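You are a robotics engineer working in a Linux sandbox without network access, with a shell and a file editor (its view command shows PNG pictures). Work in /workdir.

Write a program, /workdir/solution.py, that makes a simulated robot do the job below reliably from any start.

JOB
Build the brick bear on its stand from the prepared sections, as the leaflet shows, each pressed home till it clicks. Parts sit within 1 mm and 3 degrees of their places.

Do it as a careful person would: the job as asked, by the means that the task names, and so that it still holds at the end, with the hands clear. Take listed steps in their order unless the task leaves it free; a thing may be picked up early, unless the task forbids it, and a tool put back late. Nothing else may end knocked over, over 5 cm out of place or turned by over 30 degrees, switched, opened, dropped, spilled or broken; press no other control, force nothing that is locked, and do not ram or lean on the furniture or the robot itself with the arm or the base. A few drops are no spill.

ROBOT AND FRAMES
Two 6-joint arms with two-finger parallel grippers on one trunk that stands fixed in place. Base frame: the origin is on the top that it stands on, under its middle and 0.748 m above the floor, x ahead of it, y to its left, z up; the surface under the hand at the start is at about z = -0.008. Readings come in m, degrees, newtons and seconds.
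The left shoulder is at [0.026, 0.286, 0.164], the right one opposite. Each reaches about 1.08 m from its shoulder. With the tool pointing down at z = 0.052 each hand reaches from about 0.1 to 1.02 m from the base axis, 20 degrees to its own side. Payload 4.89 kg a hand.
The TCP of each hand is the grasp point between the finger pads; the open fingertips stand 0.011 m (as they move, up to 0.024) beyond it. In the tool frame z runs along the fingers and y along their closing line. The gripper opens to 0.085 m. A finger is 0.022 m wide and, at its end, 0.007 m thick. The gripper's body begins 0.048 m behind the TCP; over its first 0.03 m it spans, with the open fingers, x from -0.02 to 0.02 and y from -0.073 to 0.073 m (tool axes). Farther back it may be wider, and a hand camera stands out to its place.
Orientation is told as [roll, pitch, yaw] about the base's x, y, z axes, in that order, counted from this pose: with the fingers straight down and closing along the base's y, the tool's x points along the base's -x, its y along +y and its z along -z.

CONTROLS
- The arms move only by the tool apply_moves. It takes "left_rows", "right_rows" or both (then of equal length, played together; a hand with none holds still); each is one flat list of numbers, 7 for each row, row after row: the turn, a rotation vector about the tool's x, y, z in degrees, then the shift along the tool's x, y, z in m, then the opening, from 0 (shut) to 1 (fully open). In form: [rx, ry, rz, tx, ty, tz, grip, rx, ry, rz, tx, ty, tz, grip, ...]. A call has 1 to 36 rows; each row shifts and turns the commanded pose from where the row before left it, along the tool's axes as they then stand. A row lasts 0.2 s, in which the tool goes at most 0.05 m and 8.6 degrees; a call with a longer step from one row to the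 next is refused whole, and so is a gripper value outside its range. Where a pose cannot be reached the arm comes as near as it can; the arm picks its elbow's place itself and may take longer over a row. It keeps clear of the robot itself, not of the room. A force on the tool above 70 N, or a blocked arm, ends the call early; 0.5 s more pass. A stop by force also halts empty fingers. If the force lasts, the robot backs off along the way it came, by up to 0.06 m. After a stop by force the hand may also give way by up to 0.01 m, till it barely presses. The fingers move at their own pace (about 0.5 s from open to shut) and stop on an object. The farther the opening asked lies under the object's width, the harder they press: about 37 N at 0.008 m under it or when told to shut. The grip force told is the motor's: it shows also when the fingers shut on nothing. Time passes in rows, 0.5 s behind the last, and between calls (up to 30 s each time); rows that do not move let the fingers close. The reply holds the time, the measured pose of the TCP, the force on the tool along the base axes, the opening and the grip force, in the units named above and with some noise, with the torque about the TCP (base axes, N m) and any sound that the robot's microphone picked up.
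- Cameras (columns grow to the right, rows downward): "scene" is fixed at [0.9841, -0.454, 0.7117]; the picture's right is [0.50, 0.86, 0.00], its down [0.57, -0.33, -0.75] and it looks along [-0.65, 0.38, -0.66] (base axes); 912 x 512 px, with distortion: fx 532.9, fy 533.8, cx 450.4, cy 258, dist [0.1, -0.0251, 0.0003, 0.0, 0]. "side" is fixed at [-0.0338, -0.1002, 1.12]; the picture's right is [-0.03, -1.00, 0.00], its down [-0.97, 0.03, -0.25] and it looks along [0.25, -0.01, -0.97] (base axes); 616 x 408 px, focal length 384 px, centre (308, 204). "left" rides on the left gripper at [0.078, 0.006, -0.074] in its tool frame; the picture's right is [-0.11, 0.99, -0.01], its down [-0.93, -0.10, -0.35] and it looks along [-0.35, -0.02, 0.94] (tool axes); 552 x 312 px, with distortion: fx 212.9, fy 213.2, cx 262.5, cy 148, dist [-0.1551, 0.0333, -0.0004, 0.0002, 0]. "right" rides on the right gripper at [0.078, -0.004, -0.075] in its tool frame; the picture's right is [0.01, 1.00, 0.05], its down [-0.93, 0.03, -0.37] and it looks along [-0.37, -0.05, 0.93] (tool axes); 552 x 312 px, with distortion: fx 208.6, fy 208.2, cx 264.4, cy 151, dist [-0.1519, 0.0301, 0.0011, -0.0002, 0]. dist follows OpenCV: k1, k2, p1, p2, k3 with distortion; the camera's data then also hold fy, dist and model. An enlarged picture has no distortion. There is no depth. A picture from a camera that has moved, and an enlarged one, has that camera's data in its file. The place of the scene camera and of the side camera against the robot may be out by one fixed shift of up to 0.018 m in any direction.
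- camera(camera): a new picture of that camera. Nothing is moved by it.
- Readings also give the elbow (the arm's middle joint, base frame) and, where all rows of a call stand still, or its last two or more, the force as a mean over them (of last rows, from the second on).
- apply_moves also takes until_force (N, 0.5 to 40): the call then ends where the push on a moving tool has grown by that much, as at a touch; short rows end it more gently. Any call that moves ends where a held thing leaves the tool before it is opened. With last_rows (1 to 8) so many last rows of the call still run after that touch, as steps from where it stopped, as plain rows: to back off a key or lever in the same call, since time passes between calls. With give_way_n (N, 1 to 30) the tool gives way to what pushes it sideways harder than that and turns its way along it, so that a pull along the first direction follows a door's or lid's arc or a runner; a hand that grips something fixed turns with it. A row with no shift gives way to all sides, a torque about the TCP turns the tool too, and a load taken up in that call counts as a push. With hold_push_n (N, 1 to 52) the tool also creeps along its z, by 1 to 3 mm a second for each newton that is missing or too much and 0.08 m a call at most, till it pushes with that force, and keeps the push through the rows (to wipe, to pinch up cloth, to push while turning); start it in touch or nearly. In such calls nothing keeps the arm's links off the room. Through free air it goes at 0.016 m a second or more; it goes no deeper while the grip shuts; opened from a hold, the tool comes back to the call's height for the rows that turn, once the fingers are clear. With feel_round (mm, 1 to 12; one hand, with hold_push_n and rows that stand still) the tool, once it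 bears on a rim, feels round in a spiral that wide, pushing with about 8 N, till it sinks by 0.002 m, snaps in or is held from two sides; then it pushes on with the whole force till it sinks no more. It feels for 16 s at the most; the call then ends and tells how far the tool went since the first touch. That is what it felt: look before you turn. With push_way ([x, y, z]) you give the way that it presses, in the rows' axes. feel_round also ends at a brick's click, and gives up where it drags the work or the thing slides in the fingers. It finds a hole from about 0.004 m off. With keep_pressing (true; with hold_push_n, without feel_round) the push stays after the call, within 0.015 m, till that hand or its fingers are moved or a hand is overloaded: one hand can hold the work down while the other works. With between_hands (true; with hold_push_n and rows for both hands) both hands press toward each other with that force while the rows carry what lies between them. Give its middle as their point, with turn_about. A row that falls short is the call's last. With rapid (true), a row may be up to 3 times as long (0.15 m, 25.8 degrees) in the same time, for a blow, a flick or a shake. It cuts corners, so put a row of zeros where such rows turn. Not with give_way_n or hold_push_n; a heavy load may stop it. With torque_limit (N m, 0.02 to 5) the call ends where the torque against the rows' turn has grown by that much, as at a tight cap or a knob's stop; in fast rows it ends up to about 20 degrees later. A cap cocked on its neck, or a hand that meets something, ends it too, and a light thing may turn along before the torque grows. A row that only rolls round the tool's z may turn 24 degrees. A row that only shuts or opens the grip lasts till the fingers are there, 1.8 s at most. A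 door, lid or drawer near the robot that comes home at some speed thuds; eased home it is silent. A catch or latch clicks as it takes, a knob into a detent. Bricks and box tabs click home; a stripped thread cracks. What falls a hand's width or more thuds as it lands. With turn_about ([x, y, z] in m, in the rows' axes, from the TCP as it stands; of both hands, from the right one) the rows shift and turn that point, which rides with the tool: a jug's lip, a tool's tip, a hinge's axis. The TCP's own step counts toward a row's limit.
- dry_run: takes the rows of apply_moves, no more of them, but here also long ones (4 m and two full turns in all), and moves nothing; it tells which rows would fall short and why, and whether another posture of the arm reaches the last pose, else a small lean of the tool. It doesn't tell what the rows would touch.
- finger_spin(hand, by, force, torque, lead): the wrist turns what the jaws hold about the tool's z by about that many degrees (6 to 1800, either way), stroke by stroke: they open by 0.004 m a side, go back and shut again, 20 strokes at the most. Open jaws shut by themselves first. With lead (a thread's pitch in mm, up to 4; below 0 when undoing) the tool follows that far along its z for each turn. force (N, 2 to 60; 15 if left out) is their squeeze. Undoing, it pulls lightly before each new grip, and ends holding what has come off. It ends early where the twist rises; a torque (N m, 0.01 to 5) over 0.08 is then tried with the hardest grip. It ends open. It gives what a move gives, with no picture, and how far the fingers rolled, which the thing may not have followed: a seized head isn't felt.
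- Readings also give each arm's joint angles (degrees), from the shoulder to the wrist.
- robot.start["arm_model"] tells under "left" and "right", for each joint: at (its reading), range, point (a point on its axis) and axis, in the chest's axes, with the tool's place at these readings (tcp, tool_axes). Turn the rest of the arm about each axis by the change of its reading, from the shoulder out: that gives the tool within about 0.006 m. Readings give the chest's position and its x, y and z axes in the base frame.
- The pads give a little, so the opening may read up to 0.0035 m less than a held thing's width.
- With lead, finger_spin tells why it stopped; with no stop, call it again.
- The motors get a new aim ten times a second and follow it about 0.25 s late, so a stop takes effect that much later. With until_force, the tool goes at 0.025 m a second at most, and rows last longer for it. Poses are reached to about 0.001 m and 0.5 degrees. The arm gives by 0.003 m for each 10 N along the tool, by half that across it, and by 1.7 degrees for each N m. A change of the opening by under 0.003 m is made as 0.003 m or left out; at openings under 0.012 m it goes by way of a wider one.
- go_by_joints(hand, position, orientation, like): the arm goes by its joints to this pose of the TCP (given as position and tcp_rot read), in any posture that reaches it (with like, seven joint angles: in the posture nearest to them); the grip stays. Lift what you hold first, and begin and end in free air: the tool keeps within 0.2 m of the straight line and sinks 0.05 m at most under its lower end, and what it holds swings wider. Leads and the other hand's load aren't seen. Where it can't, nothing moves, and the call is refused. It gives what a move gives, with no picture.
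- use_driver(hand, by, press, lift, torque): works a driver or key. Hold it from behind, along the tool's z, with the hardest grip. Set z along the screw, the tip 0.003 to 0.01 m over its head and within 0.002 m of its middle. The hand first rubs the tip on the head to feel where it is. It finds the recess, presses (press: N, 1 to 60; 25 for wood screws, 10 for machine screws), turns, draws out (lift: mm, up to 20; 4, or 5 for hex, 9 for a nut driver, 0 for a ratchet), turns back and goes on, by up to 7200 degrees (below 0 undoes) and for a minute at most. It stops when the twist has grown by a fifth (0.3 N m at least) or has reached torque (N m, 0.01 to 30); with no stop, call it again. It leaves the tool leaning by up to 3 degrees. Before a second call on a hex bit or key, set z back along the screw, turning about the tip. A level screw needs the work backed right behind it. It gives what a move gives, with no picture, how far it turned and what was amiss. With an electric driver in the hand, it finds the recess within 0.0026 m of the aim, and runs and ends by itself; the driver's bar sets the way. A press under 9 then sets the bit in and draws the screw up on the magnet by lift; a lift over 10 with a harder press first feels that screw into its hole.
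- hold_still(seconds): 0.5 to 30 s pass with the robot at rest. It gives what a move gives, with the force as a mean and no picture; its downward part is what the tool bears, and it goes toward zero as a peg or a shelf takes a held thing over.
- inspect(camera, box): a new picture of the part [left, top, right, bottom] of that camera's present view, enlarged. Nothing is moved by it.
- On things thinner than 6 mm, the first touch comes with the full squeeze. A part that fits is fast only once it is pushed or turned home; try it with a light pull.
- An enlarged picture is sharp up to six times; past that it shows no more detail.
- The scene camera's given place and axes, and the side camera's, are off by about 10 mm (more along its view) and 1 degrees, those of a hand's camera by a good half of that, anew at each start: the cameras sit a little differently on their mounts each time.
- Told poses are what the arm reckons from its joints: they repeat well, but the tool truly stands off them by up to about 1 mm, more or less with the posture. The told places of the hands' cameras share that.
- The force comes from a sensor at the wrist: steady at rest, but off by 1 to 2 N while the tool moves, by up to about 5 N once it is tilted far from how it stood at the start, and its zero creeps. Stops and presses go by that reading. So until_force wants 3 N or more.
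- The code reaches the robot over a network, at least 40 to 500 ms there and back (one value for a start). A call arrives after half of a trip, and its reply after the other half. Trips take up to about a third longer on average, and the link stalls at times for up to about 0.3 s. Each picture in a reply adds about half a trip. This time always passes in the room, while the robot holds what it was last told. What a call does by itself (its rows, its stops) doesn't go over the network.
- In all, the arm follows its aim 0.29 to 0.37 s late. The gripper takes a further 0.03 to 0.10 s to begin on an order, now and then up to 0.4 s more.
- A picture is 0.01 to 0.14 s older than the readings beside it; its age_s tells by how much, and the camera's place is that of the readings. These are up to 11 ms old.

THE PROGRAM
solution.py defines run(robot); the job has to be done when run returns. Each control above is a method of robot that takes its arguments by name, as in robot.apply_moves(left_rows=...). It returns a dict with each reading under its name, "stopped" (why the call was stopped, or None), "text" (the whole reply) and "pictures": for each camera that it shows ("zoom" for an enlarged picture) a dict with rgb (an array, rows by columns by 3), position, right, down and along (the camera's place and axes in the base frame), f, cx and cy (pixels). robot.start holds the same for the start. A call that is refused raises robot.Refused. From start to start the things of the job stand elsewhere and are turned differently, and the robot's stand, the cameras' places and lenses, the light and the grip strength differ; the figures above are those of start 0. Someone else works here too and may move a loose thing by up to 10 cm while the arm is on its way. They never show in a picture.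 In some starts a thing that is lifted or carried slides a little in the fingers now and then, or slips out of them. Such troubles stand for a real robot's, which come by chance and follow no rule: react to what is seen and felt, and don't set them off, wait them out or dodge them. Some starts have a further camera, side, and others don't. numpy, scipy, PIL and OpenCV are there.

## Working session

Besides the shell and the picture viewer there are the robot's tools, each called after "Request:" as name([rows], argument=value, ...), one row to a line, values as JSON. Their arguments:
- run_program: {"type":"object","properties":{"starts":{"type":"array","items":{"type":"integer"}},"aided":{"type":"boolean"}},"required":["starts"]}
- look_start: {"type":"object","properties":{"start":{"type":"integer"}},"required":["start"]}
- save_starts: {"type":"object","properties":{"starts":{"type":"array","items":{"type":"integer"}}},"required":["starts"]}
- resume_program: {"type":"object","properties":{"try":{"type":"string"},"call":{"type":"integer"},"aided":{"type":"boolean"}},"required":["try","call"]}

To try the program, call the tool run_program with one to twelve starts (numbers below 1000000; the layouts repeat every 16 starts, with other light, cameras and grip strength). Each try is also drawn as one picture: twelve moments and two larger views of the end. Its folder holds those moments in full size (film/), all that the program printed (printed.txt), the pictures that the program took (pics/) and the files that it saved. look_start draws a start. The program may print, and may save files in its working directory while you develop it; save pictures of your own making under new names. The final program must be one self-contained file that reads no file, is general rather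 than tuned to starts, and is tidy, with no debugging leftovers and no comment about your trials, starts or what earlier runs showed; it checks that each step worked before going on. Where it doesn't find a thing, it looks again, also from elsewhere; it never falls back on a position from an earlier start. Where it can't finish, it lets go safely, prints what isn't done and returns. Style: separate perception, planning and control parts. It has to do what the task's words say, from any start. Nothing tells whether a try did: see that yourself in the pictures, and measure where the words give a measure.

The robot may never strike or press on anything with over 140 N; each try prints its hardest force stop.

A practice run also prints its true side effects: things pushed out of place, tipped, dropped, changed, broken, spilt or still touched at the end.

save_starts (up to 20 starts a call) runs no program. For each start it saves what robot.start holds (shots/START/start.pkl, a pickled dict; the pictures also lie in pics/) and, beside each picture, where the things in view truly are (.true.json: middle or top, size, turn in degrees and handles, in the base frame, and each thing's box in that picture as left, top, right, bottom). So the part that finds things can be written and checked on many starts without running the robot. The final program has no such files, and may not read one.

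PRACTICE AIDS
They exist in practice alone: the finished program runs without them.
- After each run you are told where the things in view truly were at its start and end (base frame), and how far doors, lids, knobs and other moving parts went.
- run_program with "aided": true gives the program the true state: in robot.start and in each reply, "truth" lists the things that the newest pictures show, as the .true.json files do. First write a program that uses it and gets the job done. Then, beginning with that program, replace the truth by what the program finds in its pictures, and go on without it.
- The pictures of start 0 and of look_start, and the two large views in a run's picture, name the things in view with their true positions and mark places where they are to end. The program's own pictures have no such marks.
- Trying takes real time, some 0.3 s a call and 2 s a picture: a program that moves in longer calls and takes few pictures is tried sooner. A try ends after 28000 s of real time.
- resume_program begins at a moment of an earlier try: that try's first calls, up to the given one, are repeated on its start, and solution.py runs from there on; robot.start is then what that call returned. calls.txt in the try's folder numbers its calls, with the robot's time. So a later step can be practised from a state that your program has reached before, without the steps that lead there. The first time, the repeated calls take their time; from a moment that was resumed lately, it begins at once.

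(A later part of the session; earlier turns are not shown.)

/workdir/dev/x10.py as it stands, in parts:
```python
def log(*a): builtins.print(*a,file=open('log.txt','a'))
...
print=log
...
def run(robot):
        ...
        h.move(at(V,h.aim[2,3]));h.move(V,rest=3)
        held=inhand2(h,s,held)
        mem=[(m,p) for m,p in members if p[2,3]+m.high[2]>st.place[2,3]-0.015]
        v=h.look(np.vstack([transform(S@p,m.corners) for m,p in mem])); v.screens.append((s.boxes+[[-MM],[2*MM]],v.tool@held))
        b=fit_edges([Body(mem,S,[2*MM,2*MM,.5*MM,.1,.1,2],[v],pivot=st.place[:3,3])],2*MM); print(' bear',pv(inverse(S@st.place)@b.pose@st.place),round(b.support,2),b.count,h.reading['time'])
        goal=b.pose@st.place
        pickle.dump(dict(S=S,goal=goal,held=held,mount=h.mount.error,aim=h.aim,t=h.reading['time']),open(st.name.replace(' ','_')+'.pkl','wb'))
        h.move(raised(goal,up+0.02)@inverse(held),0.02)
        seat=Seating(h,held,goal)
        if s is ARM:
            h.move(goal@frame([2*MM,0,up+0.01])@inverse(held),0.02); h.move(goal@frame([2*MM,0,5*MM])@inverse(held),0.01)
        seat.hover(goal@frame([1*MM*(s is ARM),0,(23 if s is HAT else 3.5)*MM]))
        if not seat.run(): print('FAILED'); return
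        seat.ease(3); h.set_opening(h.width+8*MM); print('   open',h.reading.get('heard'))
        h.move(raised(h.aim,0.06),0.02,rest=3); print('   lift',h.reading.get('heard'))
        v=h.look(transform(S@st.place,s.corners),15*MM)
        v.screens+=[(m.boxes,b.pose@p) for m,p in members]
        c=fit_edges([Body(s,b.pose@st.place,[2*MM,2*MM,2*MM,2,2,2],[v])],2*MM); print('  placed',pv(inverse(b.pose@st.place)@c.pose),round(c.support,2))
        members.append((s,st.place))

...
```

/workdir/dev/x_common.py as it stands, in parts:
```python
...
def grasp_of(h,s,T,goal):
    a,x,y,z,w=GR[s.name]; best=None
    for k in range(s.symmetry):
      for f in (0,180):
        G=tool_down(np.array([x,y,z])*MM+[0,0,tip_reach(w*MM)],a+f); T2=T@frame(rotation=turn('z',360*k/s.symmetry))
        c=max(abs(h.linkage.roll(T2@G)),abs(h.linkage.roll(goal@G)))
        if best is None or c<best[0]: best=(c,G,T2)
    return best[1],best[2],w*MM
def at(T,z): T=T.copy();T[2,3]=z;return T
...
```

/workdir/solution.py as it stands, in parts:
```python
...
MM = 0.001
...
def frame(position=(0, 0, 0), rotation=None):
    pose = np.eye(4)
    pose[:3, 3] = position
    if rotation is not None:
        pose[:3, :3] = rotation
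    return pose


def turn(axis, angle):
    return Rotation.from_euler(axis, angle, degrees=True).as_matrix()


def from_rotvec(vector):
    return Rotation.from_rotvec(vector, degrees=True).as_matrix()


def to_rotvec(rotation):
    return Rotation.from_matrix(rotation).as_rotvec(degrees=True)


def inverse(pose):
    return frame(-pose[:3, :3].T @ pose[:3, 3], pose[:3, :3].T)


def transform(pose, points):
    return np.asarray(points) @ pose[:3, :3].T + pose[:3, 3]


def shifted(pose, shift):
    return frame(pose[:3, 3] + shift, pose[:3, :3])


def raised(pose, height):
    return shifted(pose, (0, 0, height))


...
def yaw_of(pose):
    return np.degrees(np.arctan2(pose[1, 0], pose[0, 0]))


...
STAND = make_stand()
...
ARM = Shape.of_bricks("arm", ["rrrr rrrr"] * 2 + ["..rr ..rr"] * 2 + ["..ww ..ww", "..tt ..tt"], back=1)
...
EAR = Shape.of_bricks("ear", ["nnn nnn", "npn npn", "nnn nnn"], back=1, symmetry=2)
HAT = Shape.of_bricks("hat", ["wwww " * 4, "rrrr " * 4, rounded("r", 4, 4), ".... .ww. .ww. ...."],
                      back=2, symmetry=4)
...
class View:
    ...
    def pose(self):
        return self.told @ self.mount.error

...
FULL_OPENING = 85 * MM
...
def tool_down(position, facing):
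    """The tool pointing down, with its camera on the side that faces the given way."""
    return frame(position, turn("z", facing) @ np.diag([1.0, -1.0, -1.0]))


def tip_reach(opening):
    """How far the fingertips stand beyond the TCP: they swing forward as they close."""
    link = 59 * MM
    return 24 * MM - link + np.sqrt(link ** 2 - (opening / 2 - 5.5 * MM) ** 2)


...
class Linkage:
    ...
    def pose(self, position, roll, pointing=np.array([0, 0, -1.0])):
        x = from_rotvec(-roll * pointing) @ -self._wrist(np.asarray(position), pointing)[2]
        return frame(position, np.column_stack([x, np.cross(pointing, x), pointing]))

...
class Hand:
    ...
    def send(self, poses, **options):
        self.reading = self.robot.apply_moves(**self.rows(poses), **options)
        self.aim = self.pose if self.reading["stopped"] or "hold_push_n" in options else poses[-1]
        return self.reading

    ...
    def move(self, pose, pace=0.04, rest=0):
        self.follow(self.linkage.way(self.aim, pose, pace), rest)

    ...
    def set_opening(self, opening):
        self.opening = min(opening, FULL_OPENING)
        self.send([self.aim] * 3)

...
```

```bash
cd /workdir && for s in 7 23; do sed 's/  */ /g' runs/018_start$s/log.txt | grep -B2 -A3 -m4 click | grep -E "push|^--" | cut -c1-100; done
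```

```text
 push [ 0.17 0.14 -0.21 -0.06 0.06 0.19] [ 2.02 -1.07 9.91] 
 push [ 0.17 0.09 -0.23 -0.16 0.06 0.19] [-0.29 -0.38 11.77] 
 push [ 0.17 0.05 -0.34 -0.26 0.06 0.19] [ 0.23 -0.73 14.35] click
 push [ 0.13 0.09 -0.33 -0.16 0.16 0.19] [-2.2 0.63 4.41] pop
--
 push [-0.57 -0.07 0.84 0.23 -0.04 -0.15] [ 2.13 -0.79 6.18] 
 push [-0.53 -0.05 0.44 0.23 0.06 -0.05] [ 0.3 -0.73 7.17] 
 push [-0.58 -0.05 -0.36 0.23 0.16 -0.05] [ 0.18 -1.17 8.71] click
 push [-0.58 -0.1 -0.38 0.13 0.16 -0.05] [ 0.73 -1.36 10.49] 
 push [-0.64 0. -0.48 0.13 0.26 -0.05] [ 1.7 -1.58 13.18] 
 push [-0.56 -0.1 -0.38 0.13 0.16 -0.15] [0.4 2.55 5.05] 
--
 push [-0.06 0.32 2.16 -0.31 0.07 -0.15] [-0.12 -0.23 -0.1 ] 
 push [-0.26 0.28 2.06 -0.31 0.07 -0.15] [-0.43 -0.44 2.53] 
 push [-0.42 0.35 1.96 -0.31 0.17 -0.15] [ 0.03 -0.93 5.5 ] click
 push [-0.42 0.35 1.96 -0.31 0.17 -0.15] [ 0.06 -0.98 5.69] 
 push [-0.45 0.35 1.96 -0.11 0.27 -0.25] [-0.26 1.32 7.34] 
 push [-0.54 0.42 1.86 -0.31 0.17 -0.15] [ 1.99 -1.24 10.56] 
--
 push [-0.46 0.09 1.16 0.1 0.18 0.19] [0.57 0.68 5.7 ] 
 push [-0.46 0.04 0.97 -0. 0.18 0.18] [1.36 0.09 8.31] 
 push [-0.58 0.09 -0.13 -0.1 0.38 0.18] [ 0.62 -2.72 9.25] click
 push [-0.53 0.14 -0.23 -0. 0.28 0.18] [ 1.78 -0.76 11.65] 
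 push [-0.32 -0.06 -0.53 0.1 0.38 0.19] [-0.82 -0.29 12.74] 
 push [-0.34 -0.16 -1.03 0.1 0.48 0.18] [-1.03 -0.76 12.07] 
 push [-0.43 -0.12 -0.34 0.24 0.07 -0.01] [ 0.18 -0.09 9.83] 
 push [-0.45 -0.14 -0.41 0.44 0.17 -0. ] [ 1.18 -0.69 12.57] 
 push [-0.38 -0.16 -0.53 0.34 0.27 -0.11] [ 2.74 -1.02 15.07] click
 push [-0.38 -0.1 -0.54 0.24 0.17 -0.01] [-0.59 0.93 4.99] 
 push [-0.31 -0.2 -0.54 0.24 0.07 -0.01] [-1.51 1.77 2.58] 
--
 push [-0.2 0.5 0.02 0.21 0.07 -0.04] [ 0.38 -0.77 7.05] 
 push [-0.2 0.5 -0.28 0.21 0.07 -0.04] [ 0.75 -0.73 8.14] 
 push [-0.24 0.46 -0.29 0.11 0.17 -0.05] [ 1.85 -0.87 11.43] click
 push [-0.29 0.42 -0.4 0.01 0.27 -0.05] [ 0.91 1.77 13.45] 
 push [-0.27 0.38 -0.42 -0.09 0.26 -0.15] [-1.75 3.45 3.03] 
--
 push [-0.13 0.4 0.89 0.01 -0.22 -0.05] [ 0.17 -0.12 5.44] 
 push [-0.14 0.18 0.29 0.01 -0.32 -0.05] [ 0.68 -0.45 7.07] 
 push [-0.18 0.18 -0.21 0.01 -0.22 -0.05] [ 1.29 -0.43 7.35] click
 push [ 0.06 0.32 -0.61 0.11 0.08 -0.05] [-0.8 -0.55 9.4 ] 
 push [ 0.01 0.29 -0.61 0.11 -0.02 -0.05] [ 3.75 -2.11 13.32] 
 push [ 0.06 0.32 -0.61 0.11 0.08 -0.05] [-3.1 0.59 2.16] 
--
 push [ 0.1 0.4 0.95 0.01 -0.02 0.12] [0.97 0.13 4.94] 
 push [ 0.07 0.45 0.75 -0.09 -0.02 0.12] [ 1.72 -0.38 7.76] 
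 push [ 0.17 0.49 -0.15 -0.09 0.18 0.12] [-0.5 -2.09 7.94] click
 push [ 0.22 0.39 -0.35 0.11 0.18 0.12] [0.94 1.16 9.81] 
 push [ 0.27 0.37 -0.55 0.01 0.28 0.12] [-1.28 -0.38 12.23] 
 push [ 0.32 0.22 -1.05 0.11 0.28 0.12] [ 2.31 0.82 14.96] 
```

```bash
cd /workdir
cat > dev/x_seat.py <<'E'
STIFFNESS = 2.8 / MM

class Touch:
    def __init__(self, hand, target):
        self.hand, self.target, self.zero, self.clicks = hand, target, np.zeros(3), 0

    @property
    def offset(self):
        return self.hand.pose[:3, 3] - self.target[:3, 3]

    @property
    def load(self):
        return np.array(self.hand.reading[self.hand.side + "_mean force"]) - self.zero

    def go(self, aim, tag=''):
        heard = self.hand.send([aim] * 4).get("heard") or ""
        self.clicks += heard.count("click") - heard.count("pop")
        R=turn('z',-103)
        log('   ', tag, self.offset@R*1000, to_rotvec(self.hand.pose[:3,:3]@self.target[:3,:3].T)@R, self.load @ R, heard)

    def hover(self, tool):
        hand = self.hand
        hand.move(tool, 0.01, rest=2)
        self.go(frame(2 * tool[:3, 3] - hand.pose[:3, 3], from_rotvec(0.5 * to_rotvec(tool[:3, :3] @ hand.pose[:3, :3].T)) @ tool[:3, :3]), 'hover')
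        self.zero = self.zero + self.load

    def push(self, depth):
        self.go(shifted(self.hand.aim, np.append(0.7 * self.load[:2] / STIFFNESS, -depth)), 'push')

    def bear(self, force=2.0):
        for _ in range(40):
            if self.load[2] > force:
                return
            self.push(MM)

    def press(self, enough):
        start, top = self.hand.aim, self.offset[2]
        for _ in range(30):
            if self.load[2] > enough(top - self.offset[2]):
                break
            self.push(2 * MM)
        self.go(raised(start, self.offset[2] - top), 'ease')
        return top - self.offset[2]

    def catch(self, limit):
        self.bear()
        level, held, lags = self.offset[2], 0, []
        enough = lambda sunk: 7.5 if self.clicks > 0 or sunk < 0.4 * MM else limit
        if self.press(enough) > 0.5 * MM and self.offset[2] < 2 * MM:
            return True
        heading = np.degrees(np.arctan2(-self.offset[1], -self.offset[0]))
        for k in range(20):
            lags.append(self.hand.aim[:3, 3] - self.offset - self.load / -STIFFNESS)
            spot = np.mean(lags, axis=0) + (1.2 + 0.03 * k) * MM * turn("z", heading + 137 * k)[:, 0]
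            self.go(frame((*spot[:2], self.hand.aim[2, 3]), self.hand.aim[:3, :3]), 'slide')
            held = held + 1 if np.linalg.norm(self.load[:2]) > 0.6 * self.load[2] + 0.5 else 0
            self.bear()
            if self.offset[2] < level - 3 * MM:
                level, held = self.offset[2], 1
            if self.offset[2] < level - 0.25 * MM or held:
                self.push(0)
                self.press(enough)
                if (level - self.offset[2] > 0.5 * MM or held > 1) and self.offset[2] < 2 * MM:
                    return True
        return False
E
python3 - <<'E'
s=open('/workdir/dev/x10.py').read()
a=s.index("        seat=Seating"); b=s.index("        h.move(raised(h.aim,0.06)")
s=s[:a]+'''        seat=Touch(h,goal@inverse(held))
        if s is ARM:
            h.move(goal@frame([2*MM,0,up+0.01])@inverse(held),0.02); h.move(goal@frame([2*MM,0,5*MM])@inverse(held),0.01)
        seat.hover(goal@frame([1*MM*(s is ARM),0,(23 if s is HAT else 3.5)*MM])@inverse(held))
        if not seat.catch(16 if s in(ARM,EAR) else 9): print('FAILED'); return
        h.set_opening(h.width+8*MM); print('   open',h.reading.get('heard'))
        spot=np.array({'arm':(-12.5,0,12.8),'ear':(-8,0,19.2)}.get(s.name,(0,0,s.high[2]*1000)))*MM
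        Q=frame(transform(goal,spot+[0,0,tip_reach(0)]),(goal@inverse(inverse(grasp_of(h,s,T,goal)[0])))[:3,:3])
        Q=tool_down(Q[:3,3],yaw_of(h.aim))
        h.move(at(h.aim,Q[2,3]+6*MM),0.015); h.set_opening(0)
        t=Touch(h,Q); t.clicks=seat.clicks; t.hover(raised(Q,4.5*MM)); t.bear(); t.press(lambda sunk: 24 if t.clicks>0 else 42); print(' TAMPED',t.clicks,h.reading['time'])
        h.move(raised(h.aim,0.01)); h.opening=FULL_OPENING if s is not ARM else 0
'''+s[b:]
open('/workdir/dev/x11.py','w').write(s)
E
cat src/*.py dev/x_common.py dev/truth7.py dev/x_seat.py dev/x11.py > solution.py; python3 -c "import solution"
cat > dev/sum.sh <<'E'
for d in "$@"; do echo; echo == $d; sed 's/  */ /g' $d/log.txt | awk '/seen/{printf "\n%s",$1} /^ slide/{printf " s"} /^ push/{printf "."} /^ ease/{printf "e"} /^ open/{printf " | "} /click|pop/{n=split($0,a,/[][]/); m=split(a[6],f," "); split(a[2],p," "); printf "<%s z%s %sN>",a[7],p[3],f[m]} /FAILED|TAMPED/{printf " %s",$0} /placed/{printf " P%s",$NF}' | cut -c1-330; done
E
```

```text
(no output)
```

Request:
run_program(starts=[7,23], aided=true)

```text
start 7: the program ran to its end; ended at 986 s after 666 calls; force stops 0; side effects: bear hat0 is still touched; picture: runs/019_start7/film.png
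truly, at the start (base frame, m): weighted stand middle [0.318, 0.004, 0.005], turned -103.0 degrees; brick bear boot middle [0.217, 0.172, 0.009], turned 62.0 degrees; brick bear boot middle [0.393, 0.238, 0.009], turned 8.0 degrees; brick bear leg middle [0.338, 0.352, 0.006], turned -145.0 degrees; brick bear leg middle [0.438, -0.152, 0.006], turned -23.0 degrees; brick bear hip piece middle [0.309, -0.29, 0.006], turned -47.0 degrees; brick bear chest piece middle [0.503, 0.141, 0.009], turned -67.0 degrees; brick bear scarf middle [0.251, -0.138, 0.003], turned 43.0 degrees; brick bear arm middle [0.256, 0.449, 0.015], turned -103.0 degrees; brick bear arm middle [0.281, 0.169, 0.015], turned 144.0 degrees; brick bear head middle [0.44, -0.036, 0.019], turned 125.0 degrees; brick bear ear middle [0.429, 0.082, 0.005], turned -3.0 degrees; brick bear ear middle [0.514, -0.276, 0.005], turned 21.0 degrees; brick bear hat middle [0.347, -0.178, 0.009], turned -81.0 degrees; leaflet middle [0.656, -0.01, 0.125], turned -93.0 degrees
truly, at the end (base frame, m): weighted stand middle [0.315, -0.001, 0.005], turned -103.0 degrees; brick bear boot middle [0.313, 0.025, 0.025], turned -103.0 degrees; brick bear boot middle [0.302, -0.022, 0.025], turned -103.0 degrees; brick bear leg middle [0.321, 0.023, 0.048], turned -103.0 degrees; brick bear leg middle [0.31, -0.024, 0.048], turned 77.0 degrees; brick bear hip piece middle [0.315, -0.001, 0.067], turned -103.0 degrees; brick bear chest piece middle [0.315, -0.001, 0.089], turned -103.0 degrees; brick bear scarf middle [0.311, 0.0, 0.109], turned -103.0 degrees; brick bear arm middle [0.256, 0.449, 0.015], turned -103.0 degrees; brick bear arm middle [0.262, 0.334, 0.012], turned -82.0 degrees; brick bear head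 middle [0.297, 0.003, 0.138], turned -104.0 degrees; brick bear ear middle [0.3, 0.023, 0.171], turned 52.0 degrees; brick bear ear middle [0.294, -0.014, 0.171], turned 49.0 degrees; brick bear hat middle [0.316, 0.002, 0.194], turned -14.0 degrees; leaflet middle [0.656, -0.01, 0.125], turned -93.0 degrees

start 23: the program ran to its end; ended at 686 s after 418 calls; force stops 0; side effects: bear head0 is still touched; picture: runs/019_start23/film.png
truly, at the start (base frame, m): weighted stand middle [0.318, 0.004, 0.005], turned -103.0 degrees; brick bear boot middle [0.217, 0.172, 0.009], turned 62.0 degrees; brick bear boot middle [0.393, 0.238, 0.009], turned 8.0 degrees; brick bear leg middle [0.338, 0.352, 0.006], turned -145.0 degrees; brick bear leg middle [0.438, -0.152, 0.006], turned -23.0 degrees; brick bear hip piece middle [0.309, -0.29, 0.006], turned -47.0 degrees; brick bear chest piece middle [0.503, 0.141, 0.009], turned -67.0 degrees; brick bear scarf middle [0.251, -0.138, 0.003], turned 43.0 degrees; brick bear arm middle [0.256, 0.449, 0.015], turned -103.0 degrees; brick bear arm middle [0.281, 0.169, 0.015], turned 144.0 degrees; brick bear head middle [0.44, -0.036, 0.019], turned 125.0 degrees; brick bear ear middle [0.429, 0.082, 0.005], turned -3.0 degrees; brick bear ear middle [0.514, -0.276, 0.005], turned 21.0 degrees; brick bear hat middle [0.347, -0.178, 0.009], turned -81.0 degrees; leaflet middle [0.656, -0.01, 0.125], turned -93.0 degrees
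truly, at the end (base frame, m): weighted stand middle [0.316, 0.0, 0.005], turned -103.0 degrees; brick bear boot middle [0.314, 0.026, 0.025], turned -103.0 degrees; brick bear boot middle [0.303, -0.021, 0.025], turned -103.0 degrees; brick bear leg middle [0.322, 0.024, 0.048], turned -103.0 degrees; brick bear leg middle [0.311, -0.023, 0.048], turned 77.0 degrees; brick bear hip piece middle [0.316, 0.0, 0.067], turned -103.0 degrees; brick bear chest piece middle [0.316, 0.0, 0.089], turned -103.0 degrees; brick bear scarf middle [0.312, 0.001, 0.109], turned -103.0 degrees; brick bear arm middle [0.256, 0.449, 0.015], turned -103.0 degrees; brick bear arm middle [0.5, 0.26, 0.004], turned 49.0 degrees; brick bear head middle [0.313, 0.006, 0.139], turned -104.0 degrees; brick bear ear middle [0.429, 0.082, 0.005], turned -3.0 degrees; brick bear ear middle [0.514, -0.276, 0.005], turned 21.0 degrees; brick bear hat middle [0.347, -0.178, 0.009], turned -81.0 degrees; leaflet middle [0.656, -0.01, 0.125], turned -93.0 degrees
```

```bash
cd /workdir; bash dev/sum.sh runs/019*
```

```text
== runs/019_start23

boot......< click z-0.53 13.34N>e | .........e  TAMPED 1 94.2 P0.91
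boot.....< click z-0.61 7.56N>e | .........e  TAMPED 1 165.0 P0.91
leg.....< click z0.2 7.23N>.e | ........e  TAMPED 1 226.7 P0.94
leg....e s...< click z-0.25 8.04N>e | .........e  TAMPED 1 297.3 P0.92
hip....e s s s...e | ......< click z1.26 16.92N>..e  TAMPED 1 368.2 P0.9
chest....e s s s..e s...e | ......< click z1.72 18.11N>..e  TAMPED 1 444.8 P0.83
scarf....e s....e | ......< click z1.86 19.14N>..e  TAMPED 1 516.0 P0.9
arm....e s...e s s..e | < click z5.06 6.91N>......e  TAMPED 1 592.9 P0.19
head....e s s..e s s s s s s s s s s s s s..e s s s..e s..e s FAILED

== runs/019_start7

boot......e | .....< click z1.14 10.39N>...e  TAMPED 1 85.6 P0.87
boot.....e s s s....e | .....< click z1.13 8.18N>....e  TAMPED 1 162.1 P0.9
leg....e s..e | .....< click z1.47 9.99N>....e  TAMPED 1 222.1 P0.91
leg....e s..e s..e s...< click z-0.33 9.93N>e | .........e  TAMPED 1 298.2 P0.9
hip.....e s..e s..e | .......< click z1.07 19.02N>..e  TAMPED 1 367.3 P0.85
chest....e s...e | .......< click z1.52 18.75N>..e  TAMPED 1 428.0 P0.86
scarf.....e s..e s s..e s..e | .......< click z1.27 19.42N>.e  TAMPED 1 503.7 P0.86
arm.....e s..e | .< click z4.43 2.22N>......e  TAMPED 1 567.5 P0.35
head....e s..e s..e | ............e  TAMPED 0 643.4 P0.83
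ear.......e | ..............e  TAMPED 0 711.0 P0.38
ear...e s...e s s s...e s s...e s s s...e s s s...e s s..e s...e s s...e s s..e s...e | ............e  TAMPED 0 856.6 P0.21
hat....e s s s s s...e s s s..e s..e s..e s..e s..e s..e s..e s...e s..e s..e s..e s..e s..e FAILED
```

```bash
cd /workdir && ls && ls src dev runs && wc -l src/* dev/*
```

```text
dev
pics
runs
shots
solution.py
src
start0
t1.py
t1.txt
dev:
base0.py
lib.py
m.py
show1.py
sum.sh
t_fit.py
t_fit2.py
t_q.py
t_search.py
t_survey.py
truth7.py
x1.py
x10.py
x11.py
x2.py
x3.py
x4.py
x5.py
x6.py
x7.py
x8.py
x9.py
x_common.py
x_resume.py
x_seat.py

runs:
002_start0
003_start1
004_start1
005_start1
005_start2
005_start4
006_start1
006_start10
006_start11
006_start13
006_start15
006_start2
006_start4
006_start7
007_start7
008_start7
009_start7
010_start7
011_start7
012_start1
012_start7
013_start7
014_start23
014_start39
014_start55
014_start7
015_start7
016_start7
017_start7
018_start23
018_start55
018_start7
019_start23
019_start7

src:
a_geom.py
b_model.py
c_fit.py
e_arm.py
g_hand.py
   92 src/a_geom.py
  153 src/b_model.py
  212 src/c_fit.py
   82 src/e_arm.py
   85 src/g_hand.py
   42 dev/base0.py
   33 dev/lib.py
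   13 dev/m.py
   11 dev/show1.py
    1 dev/sum.sh
   20 dev/t_fit.py
   11 dev/t_fit2.py
   15 dev/t_q.py
   30 dev/t_search.py
   10 dev/t_survey.py
    2 dev/truth7.py
   37 dev/x1.py
   63 dev/x10.py
   69 dev/x11.py
   17 dev/x2.py
   53 dev/x3.py
   59 dev/x4.py
   11 dev/x5.py
   62 dev/x6.py
   13 dev/x7.py
   20 dev/x8.py
   20 dev/x9.py
   51 dev/x_common.py
   11 dev/x_resume.py
   65 dev/x_seat.py
 1363 total
```

```bash
cd /workdir && cat src/a_geom.py src/b_model.py
```

```text
"""Builds the brick bear on its stand with two arms and their hand cameras.

The file has five parts: geometry, the model of the bear, perception, planning and control.
Lengths are in metres, angles in degrees, and poses are 4 x 4 matrices in the base frame.
"""
import itertools
from dataclasses import dataclass

import cv2
import numpy as np
from scipy.spatial import ConvexHull
from scipy.spatial.transform import Rotation

MM = 0.001


# ======================================================================================
# Geometry
# ======================================================================================

def frame(position=(0, 0, 0), rotation=None):
    pose = np.eye(4)
    pose[:3, 3] = position
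    if rotation is not None:
        pose[:3, :3] = rotation
    return pose


def turn(axis, angle):
    return Rotation.from_euler(axis, angle, degrees=True).as_matrix()


def from_rotvec(vector):
    return Rotation.from_rotvec(vector, degrees=True).as_matrix()


def to_rotvec(rotation):
    return Rotation.from_matrix(rotation).as_rotvec(degrees=True)


def inverse(pose):
    return frame(-pose[:3, :3].T @ pose[:3, 3], pose[:3, :3].T)


def transform(pose, points):
    return np.asarray(points) @ pose[:3, :3].T + pose[:3, 3]


def shifted(pose, shift):
    return frame(pose[:3, 3] + shift, pose[:3, :3])


def raised(pose, height):
    return shifted(pose, (0, 0, height))


def wrap(angle):
    return (angle + 180.0) % 360.0 - 180.0


def yaw_of(pose):
    return np.degrees(np.arctan2(pose[1, 0], pose[0, 0]))


def tilt_of(pose):
    return np.degrees(np.arccos(np.clip(pose[2, 2], -1, 1)))


def unit(vectors):
    return vectors / np.maximum(np.linalg.norm(vectors, axis=-1, keepdims=True), 1e-12)


def gap(a, b):
    """The distance and the angle between two poses."""
    return np.linalg.norm(a[:3, 3] - b[:3, 3]), np.linalg.norm(to_rotvec(a[:3, :3].T @ b[:3, :3]))


def box_corners(boxes):
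    """The corners of boxes that are given as (low corner, high corner)."""
    return np.array([corner for box in boxes for corner in itertools.product(*np.transpose(box))])


def blocked(points, eye, boxes):
    """Which of the points are hidden from the eye by one of the boxes."""
    ray = eye - points
    ray = np.where(np.abs(ray) < 1e-9, 1e-9, ray)[:, None]
    a = (boxes[None, :, 0] - points[:, None]) / ray
    b = (boxes[None, :, 1] - points[:, None]) / ray
    enter = np.maximum(np.minimum(a, b).max(axis=2), 0)
    leave = np.minimum(np.maximum(a, b).min(axis=2), 1)
    return (leave > enter).any(axis=1)


# ======================================================================================
# The bear, as the leaflet shows it
# ======================================================================================

PITCH, COURSE, STUD_HEIGHT, STUD_RADIUS = 8 * MM, 6.4 * MM, 1.7 * MM, 2.4 * MM
COLOURS = ".wrbgtnkop"  # none, white, red, blue, green, tan, brown, black, orange, pink


class Shape:
    """A solid of coloured cells. Its front faces -y and its origin lies in its underside."""

    def __init__(self, name, cells, lines, symmetry=1, bevel=0.15 * MM, studs=()):
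        self.name, self.symmetry, self.sharp = name, symmetry, bevel < 0.25 * MM
        self.cells, self.lines = cells, lines
        self.low = np.array([line[0] for line in lines])
        self.high = np.array([line[-1] for line in lines])
        self.middle = (self.low + self.high) / 2
        self.radius = np.linalg.norm(self.high - self.low) / 2
        self.boxes = self._boxes()
        self.corners = np.unique(box_corners(self.boxes), axis=0)
        self.faces, self.face_normals, self.face_colours = map(np.array, zip(*self._faces(studs)))
        points, self.tangents, self.sides, self.side_colours, self.convex = map(
            np.array, zip(*self._edges(), *self._stud_rims(studs)))
        outward = self.sides.sum(axis=1)
        self.points = points - outward * np.where(self.convex, bevel, 0.0)[:, None]
        self.probes = points + 0.2 * MM * outward

    @classmethod
    def of_bricks(cls, name, courses, back, symmetry=1):
        """Courses run from the bottom up and their rows from the back (at y = back studs) to the front."""
        cells = np.array([[[COLOURS.index(c) for c in row] for row in course.split()[::-1]]
                          for course in courses]).T
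        nx, ny, nz = cells.shape
        lines = [(np.arange(nx + 1) - nx / 2) * PITCH, (np.arange(ny + 1) - ny + back) * PITCH,
                 np.arange(nz + 1) * COURSE]
        return cls(name, cells, lines, symmetry)

    def _colour(self, index):
        inside = all(0 <= i < n for i, n in zip(index, self.cells.shape))
        return self.cells[tuple(index)] if inside else 0

    def _node(self, index):
        return np.array([line[i] for line, i in zip(self.lines, index)])

    def _boxes(self):
        left, boxes = self.cells > 0, []
        while left.any():
            low = np.argwhere(left)[0]
            high = low + 1
            for axis in (2, 1, 0):
                while high[axis] < left.shape[axis]:
                    high[axis] += 1
                    if not self.cells[tuple(map(slice, low, high))].all():
                        high[axis] -= 1
                        break
            left[tuple(map(slice, low, high))] = False
            boxes.append((self._node(low), self._node(high)))
        return np.array(boxes)

    def _faces(self, studs):
        step = np.eye(3, dtype=int)
        for index, axis, sign in itertools.product(np.argwhere(self.cells), range(3), (-1, 1)):
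            if not self._colour(index + sign * step[axis]):
                base, u, v = index + (sign > 0) * step[axis], step[axis - 1], step[axis - 2]
                yield [self._node(base + d) for d in (0, u, u + v, v)], sign * step[axis], self._colour(index)
        for stud in studs:
            square = np.array([(-1, -1, 0), (1, -1, 0), (1, 1, 0), (-1, 1, 0)]) * 0.9 * STUD_RADIUS
            yield stud + square, step[2], COLOURS.index("o")

    def _edges(self):
        """Points on every crease and colour border, with the two faces that meet there."""
        step = np.eye(3, dtype=int)
        for axis in range(3):
            u, v = step[axis - 1], step[axis - 2]
            ring = [0 * u, -u, -u - v, -v]
            for node in map(np.array, np.ndindex(*(self.cells.shape + u + v))):
                colours = [self._colour(node + d) for d in ring]
                faces = [(ring[j % 4] - ring[i], colours[i]) for i in range(4) for j in (i - 1, i + 1)
                         if colours[i] and not colours[j % 4]]
                if len(faces) != 2:
                    continue
                normals, face_colours = zip(*faces)
                if (normals[0] == normals[1]).all() and face_colours[0] == face_colours[1]:
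                    continue
                a, b = self._node(node), self._node(node + step[axis])
                count = int(np.linalg.norm(b - a) / (2.6 * MM))
                for k in range(count):
                    yield (a + (b - a) * (k + 0.5) / count, step[axis], normals, face_colours,
                           np.count_nonzero(colours) == 1)

    @staticmethod
    def _stud_rims(studs):
        for stud, angle in itertools.product(studs, range(0, 360, 45)):
            radial, tangent, up = turn("z", angle).T
            yield stud + STUD_RADIUS * radial, tangent, (up, up), (COLOURS.index("o"), COLOURS.index("w")), False


def rounded(colour, width, depth, front=None):
    """A course without its four corner cells, with a front row of its own if one is given."""
    end = "." + colour * (width - 2) + "."
    return " ".join([end] + [colour * width] * (depth - 2) + [front or end])


def make_stand():
    cells = np.full((3, 3, 1), COLOURS.index("w"))
    cells[1, 1, 0] = COLOURS.index("r")
    lines = [np.array(line) * MM for line in ((-64, -24, 24, 64), (-48, -46, -38, 48), (0, 16))]
    studs = [np.array((x, y, 16.8)) * MM for x in (-28, -20, 20, 28) for y in (-4, 4)]
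    return Shape("stand", cells, lines, bevel=0.35 * MM, studs=studs)


STAND = make_stand()
BOOT = Shape.of_bricks("boot", ["wwww " * 5 + ".ww.", "rrrr " * 5 + ".rr.",
                                "rrrr " * 4 + "rwwr ....", "rrrr " * 4 + ".... ...."], back=2)
LEG = Shape.of_bricks("leg", [rounded("b", 4, 4)] * 3, back=2, symmetry=4)
HIP = Shape.of_bricks("hip piece", [rounded("b", 10, 6)] * 2 + [rounded("k", 10, 6, ".kkkookkk.")], back=3)
CHEST = Shape.of_bricks("chest piece", [rounded("r", 10, 6), rounded("r", 10, 6, ".rrrwwrrr.")] * 2, back=3)
SCARF = Shape.of_bricks("scarf", [rounded("g", 6, 6) + " ...gg.", rounded("g", 6, 6) + " ......"], back=3)
ARM = Shape.of_bricks("arm", ["rrrr rrrr"] * 2 + ["..rr ..rr"] * 2 + ["..ww ..ww", "..tt ..tt"], back=1)
HEAD = Shape.of_bricks("head", ["..tttt.. " + ".tttttt. " * 4 + "..tttt.. ........",
                                rounded("t", 8, 6, ".twwwwt.") + " ........",
                                rounded("t", 8, 6, ".twwwwt.") + " ...ww...",
                                rounded("t", 8, 6) + " ...kk...",
                                rounded("t", 8, 6, ".tkttkt.") + " ........",
                                rounded("t", 8, 6) + " ........",
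                                "........ " + rounded("t", 8, 4) + " ........ ........"], back=3)
EAR = Shape.of_bricks("ear", ["nnn nnn", "npn npn", "nnn nnn"], back=1, symmetry=2)
HAT = Shape.of_bricks("hat", ["wwww " * 4, "rrrr " * 4, rounded("r", 4, 4), ".... .ww. .ww. ...."],
                      back=2, symmetry=4)


@dataclass(eq=False)
class Step:
    """One section and its place on the stand."""
    name: str
    shape: Shape
    place: np.ndarray


def step(name, shape, studs_right, course, yaw=0):
    return Step(name, shape, frame((studs_right * PITCH, 0, STAND.high[2] + course * COURSE), turn("z", yaw)))


STEPS = [step("first boot", BOOT, -3, 0), step("second boot", BOOT, 3, 0),
         step("first leg", LEG, -3, 4), step("second leg", LEG, 3, 4),
         step("hip piece", HIP, 0, 7), step("chest piece", CHEST, 0, 10), step("scarf", SCARF, 0, 14),
         step("first arm", ARM, -5, 14, 180), step("second arm", ARM, 5, 14),
         step("head", HEAD, 0, 16),
         step("first ear", EAR, -3.5, 23, 180), step("second ear", EAR, 3.5, 23),
         step("hat", HAT, 0, 23)]
SHAPES = [STAND, BOOT, LEG, HIP, CHEST, SCARF, ARM, HEAD, EAR, HAT]
```

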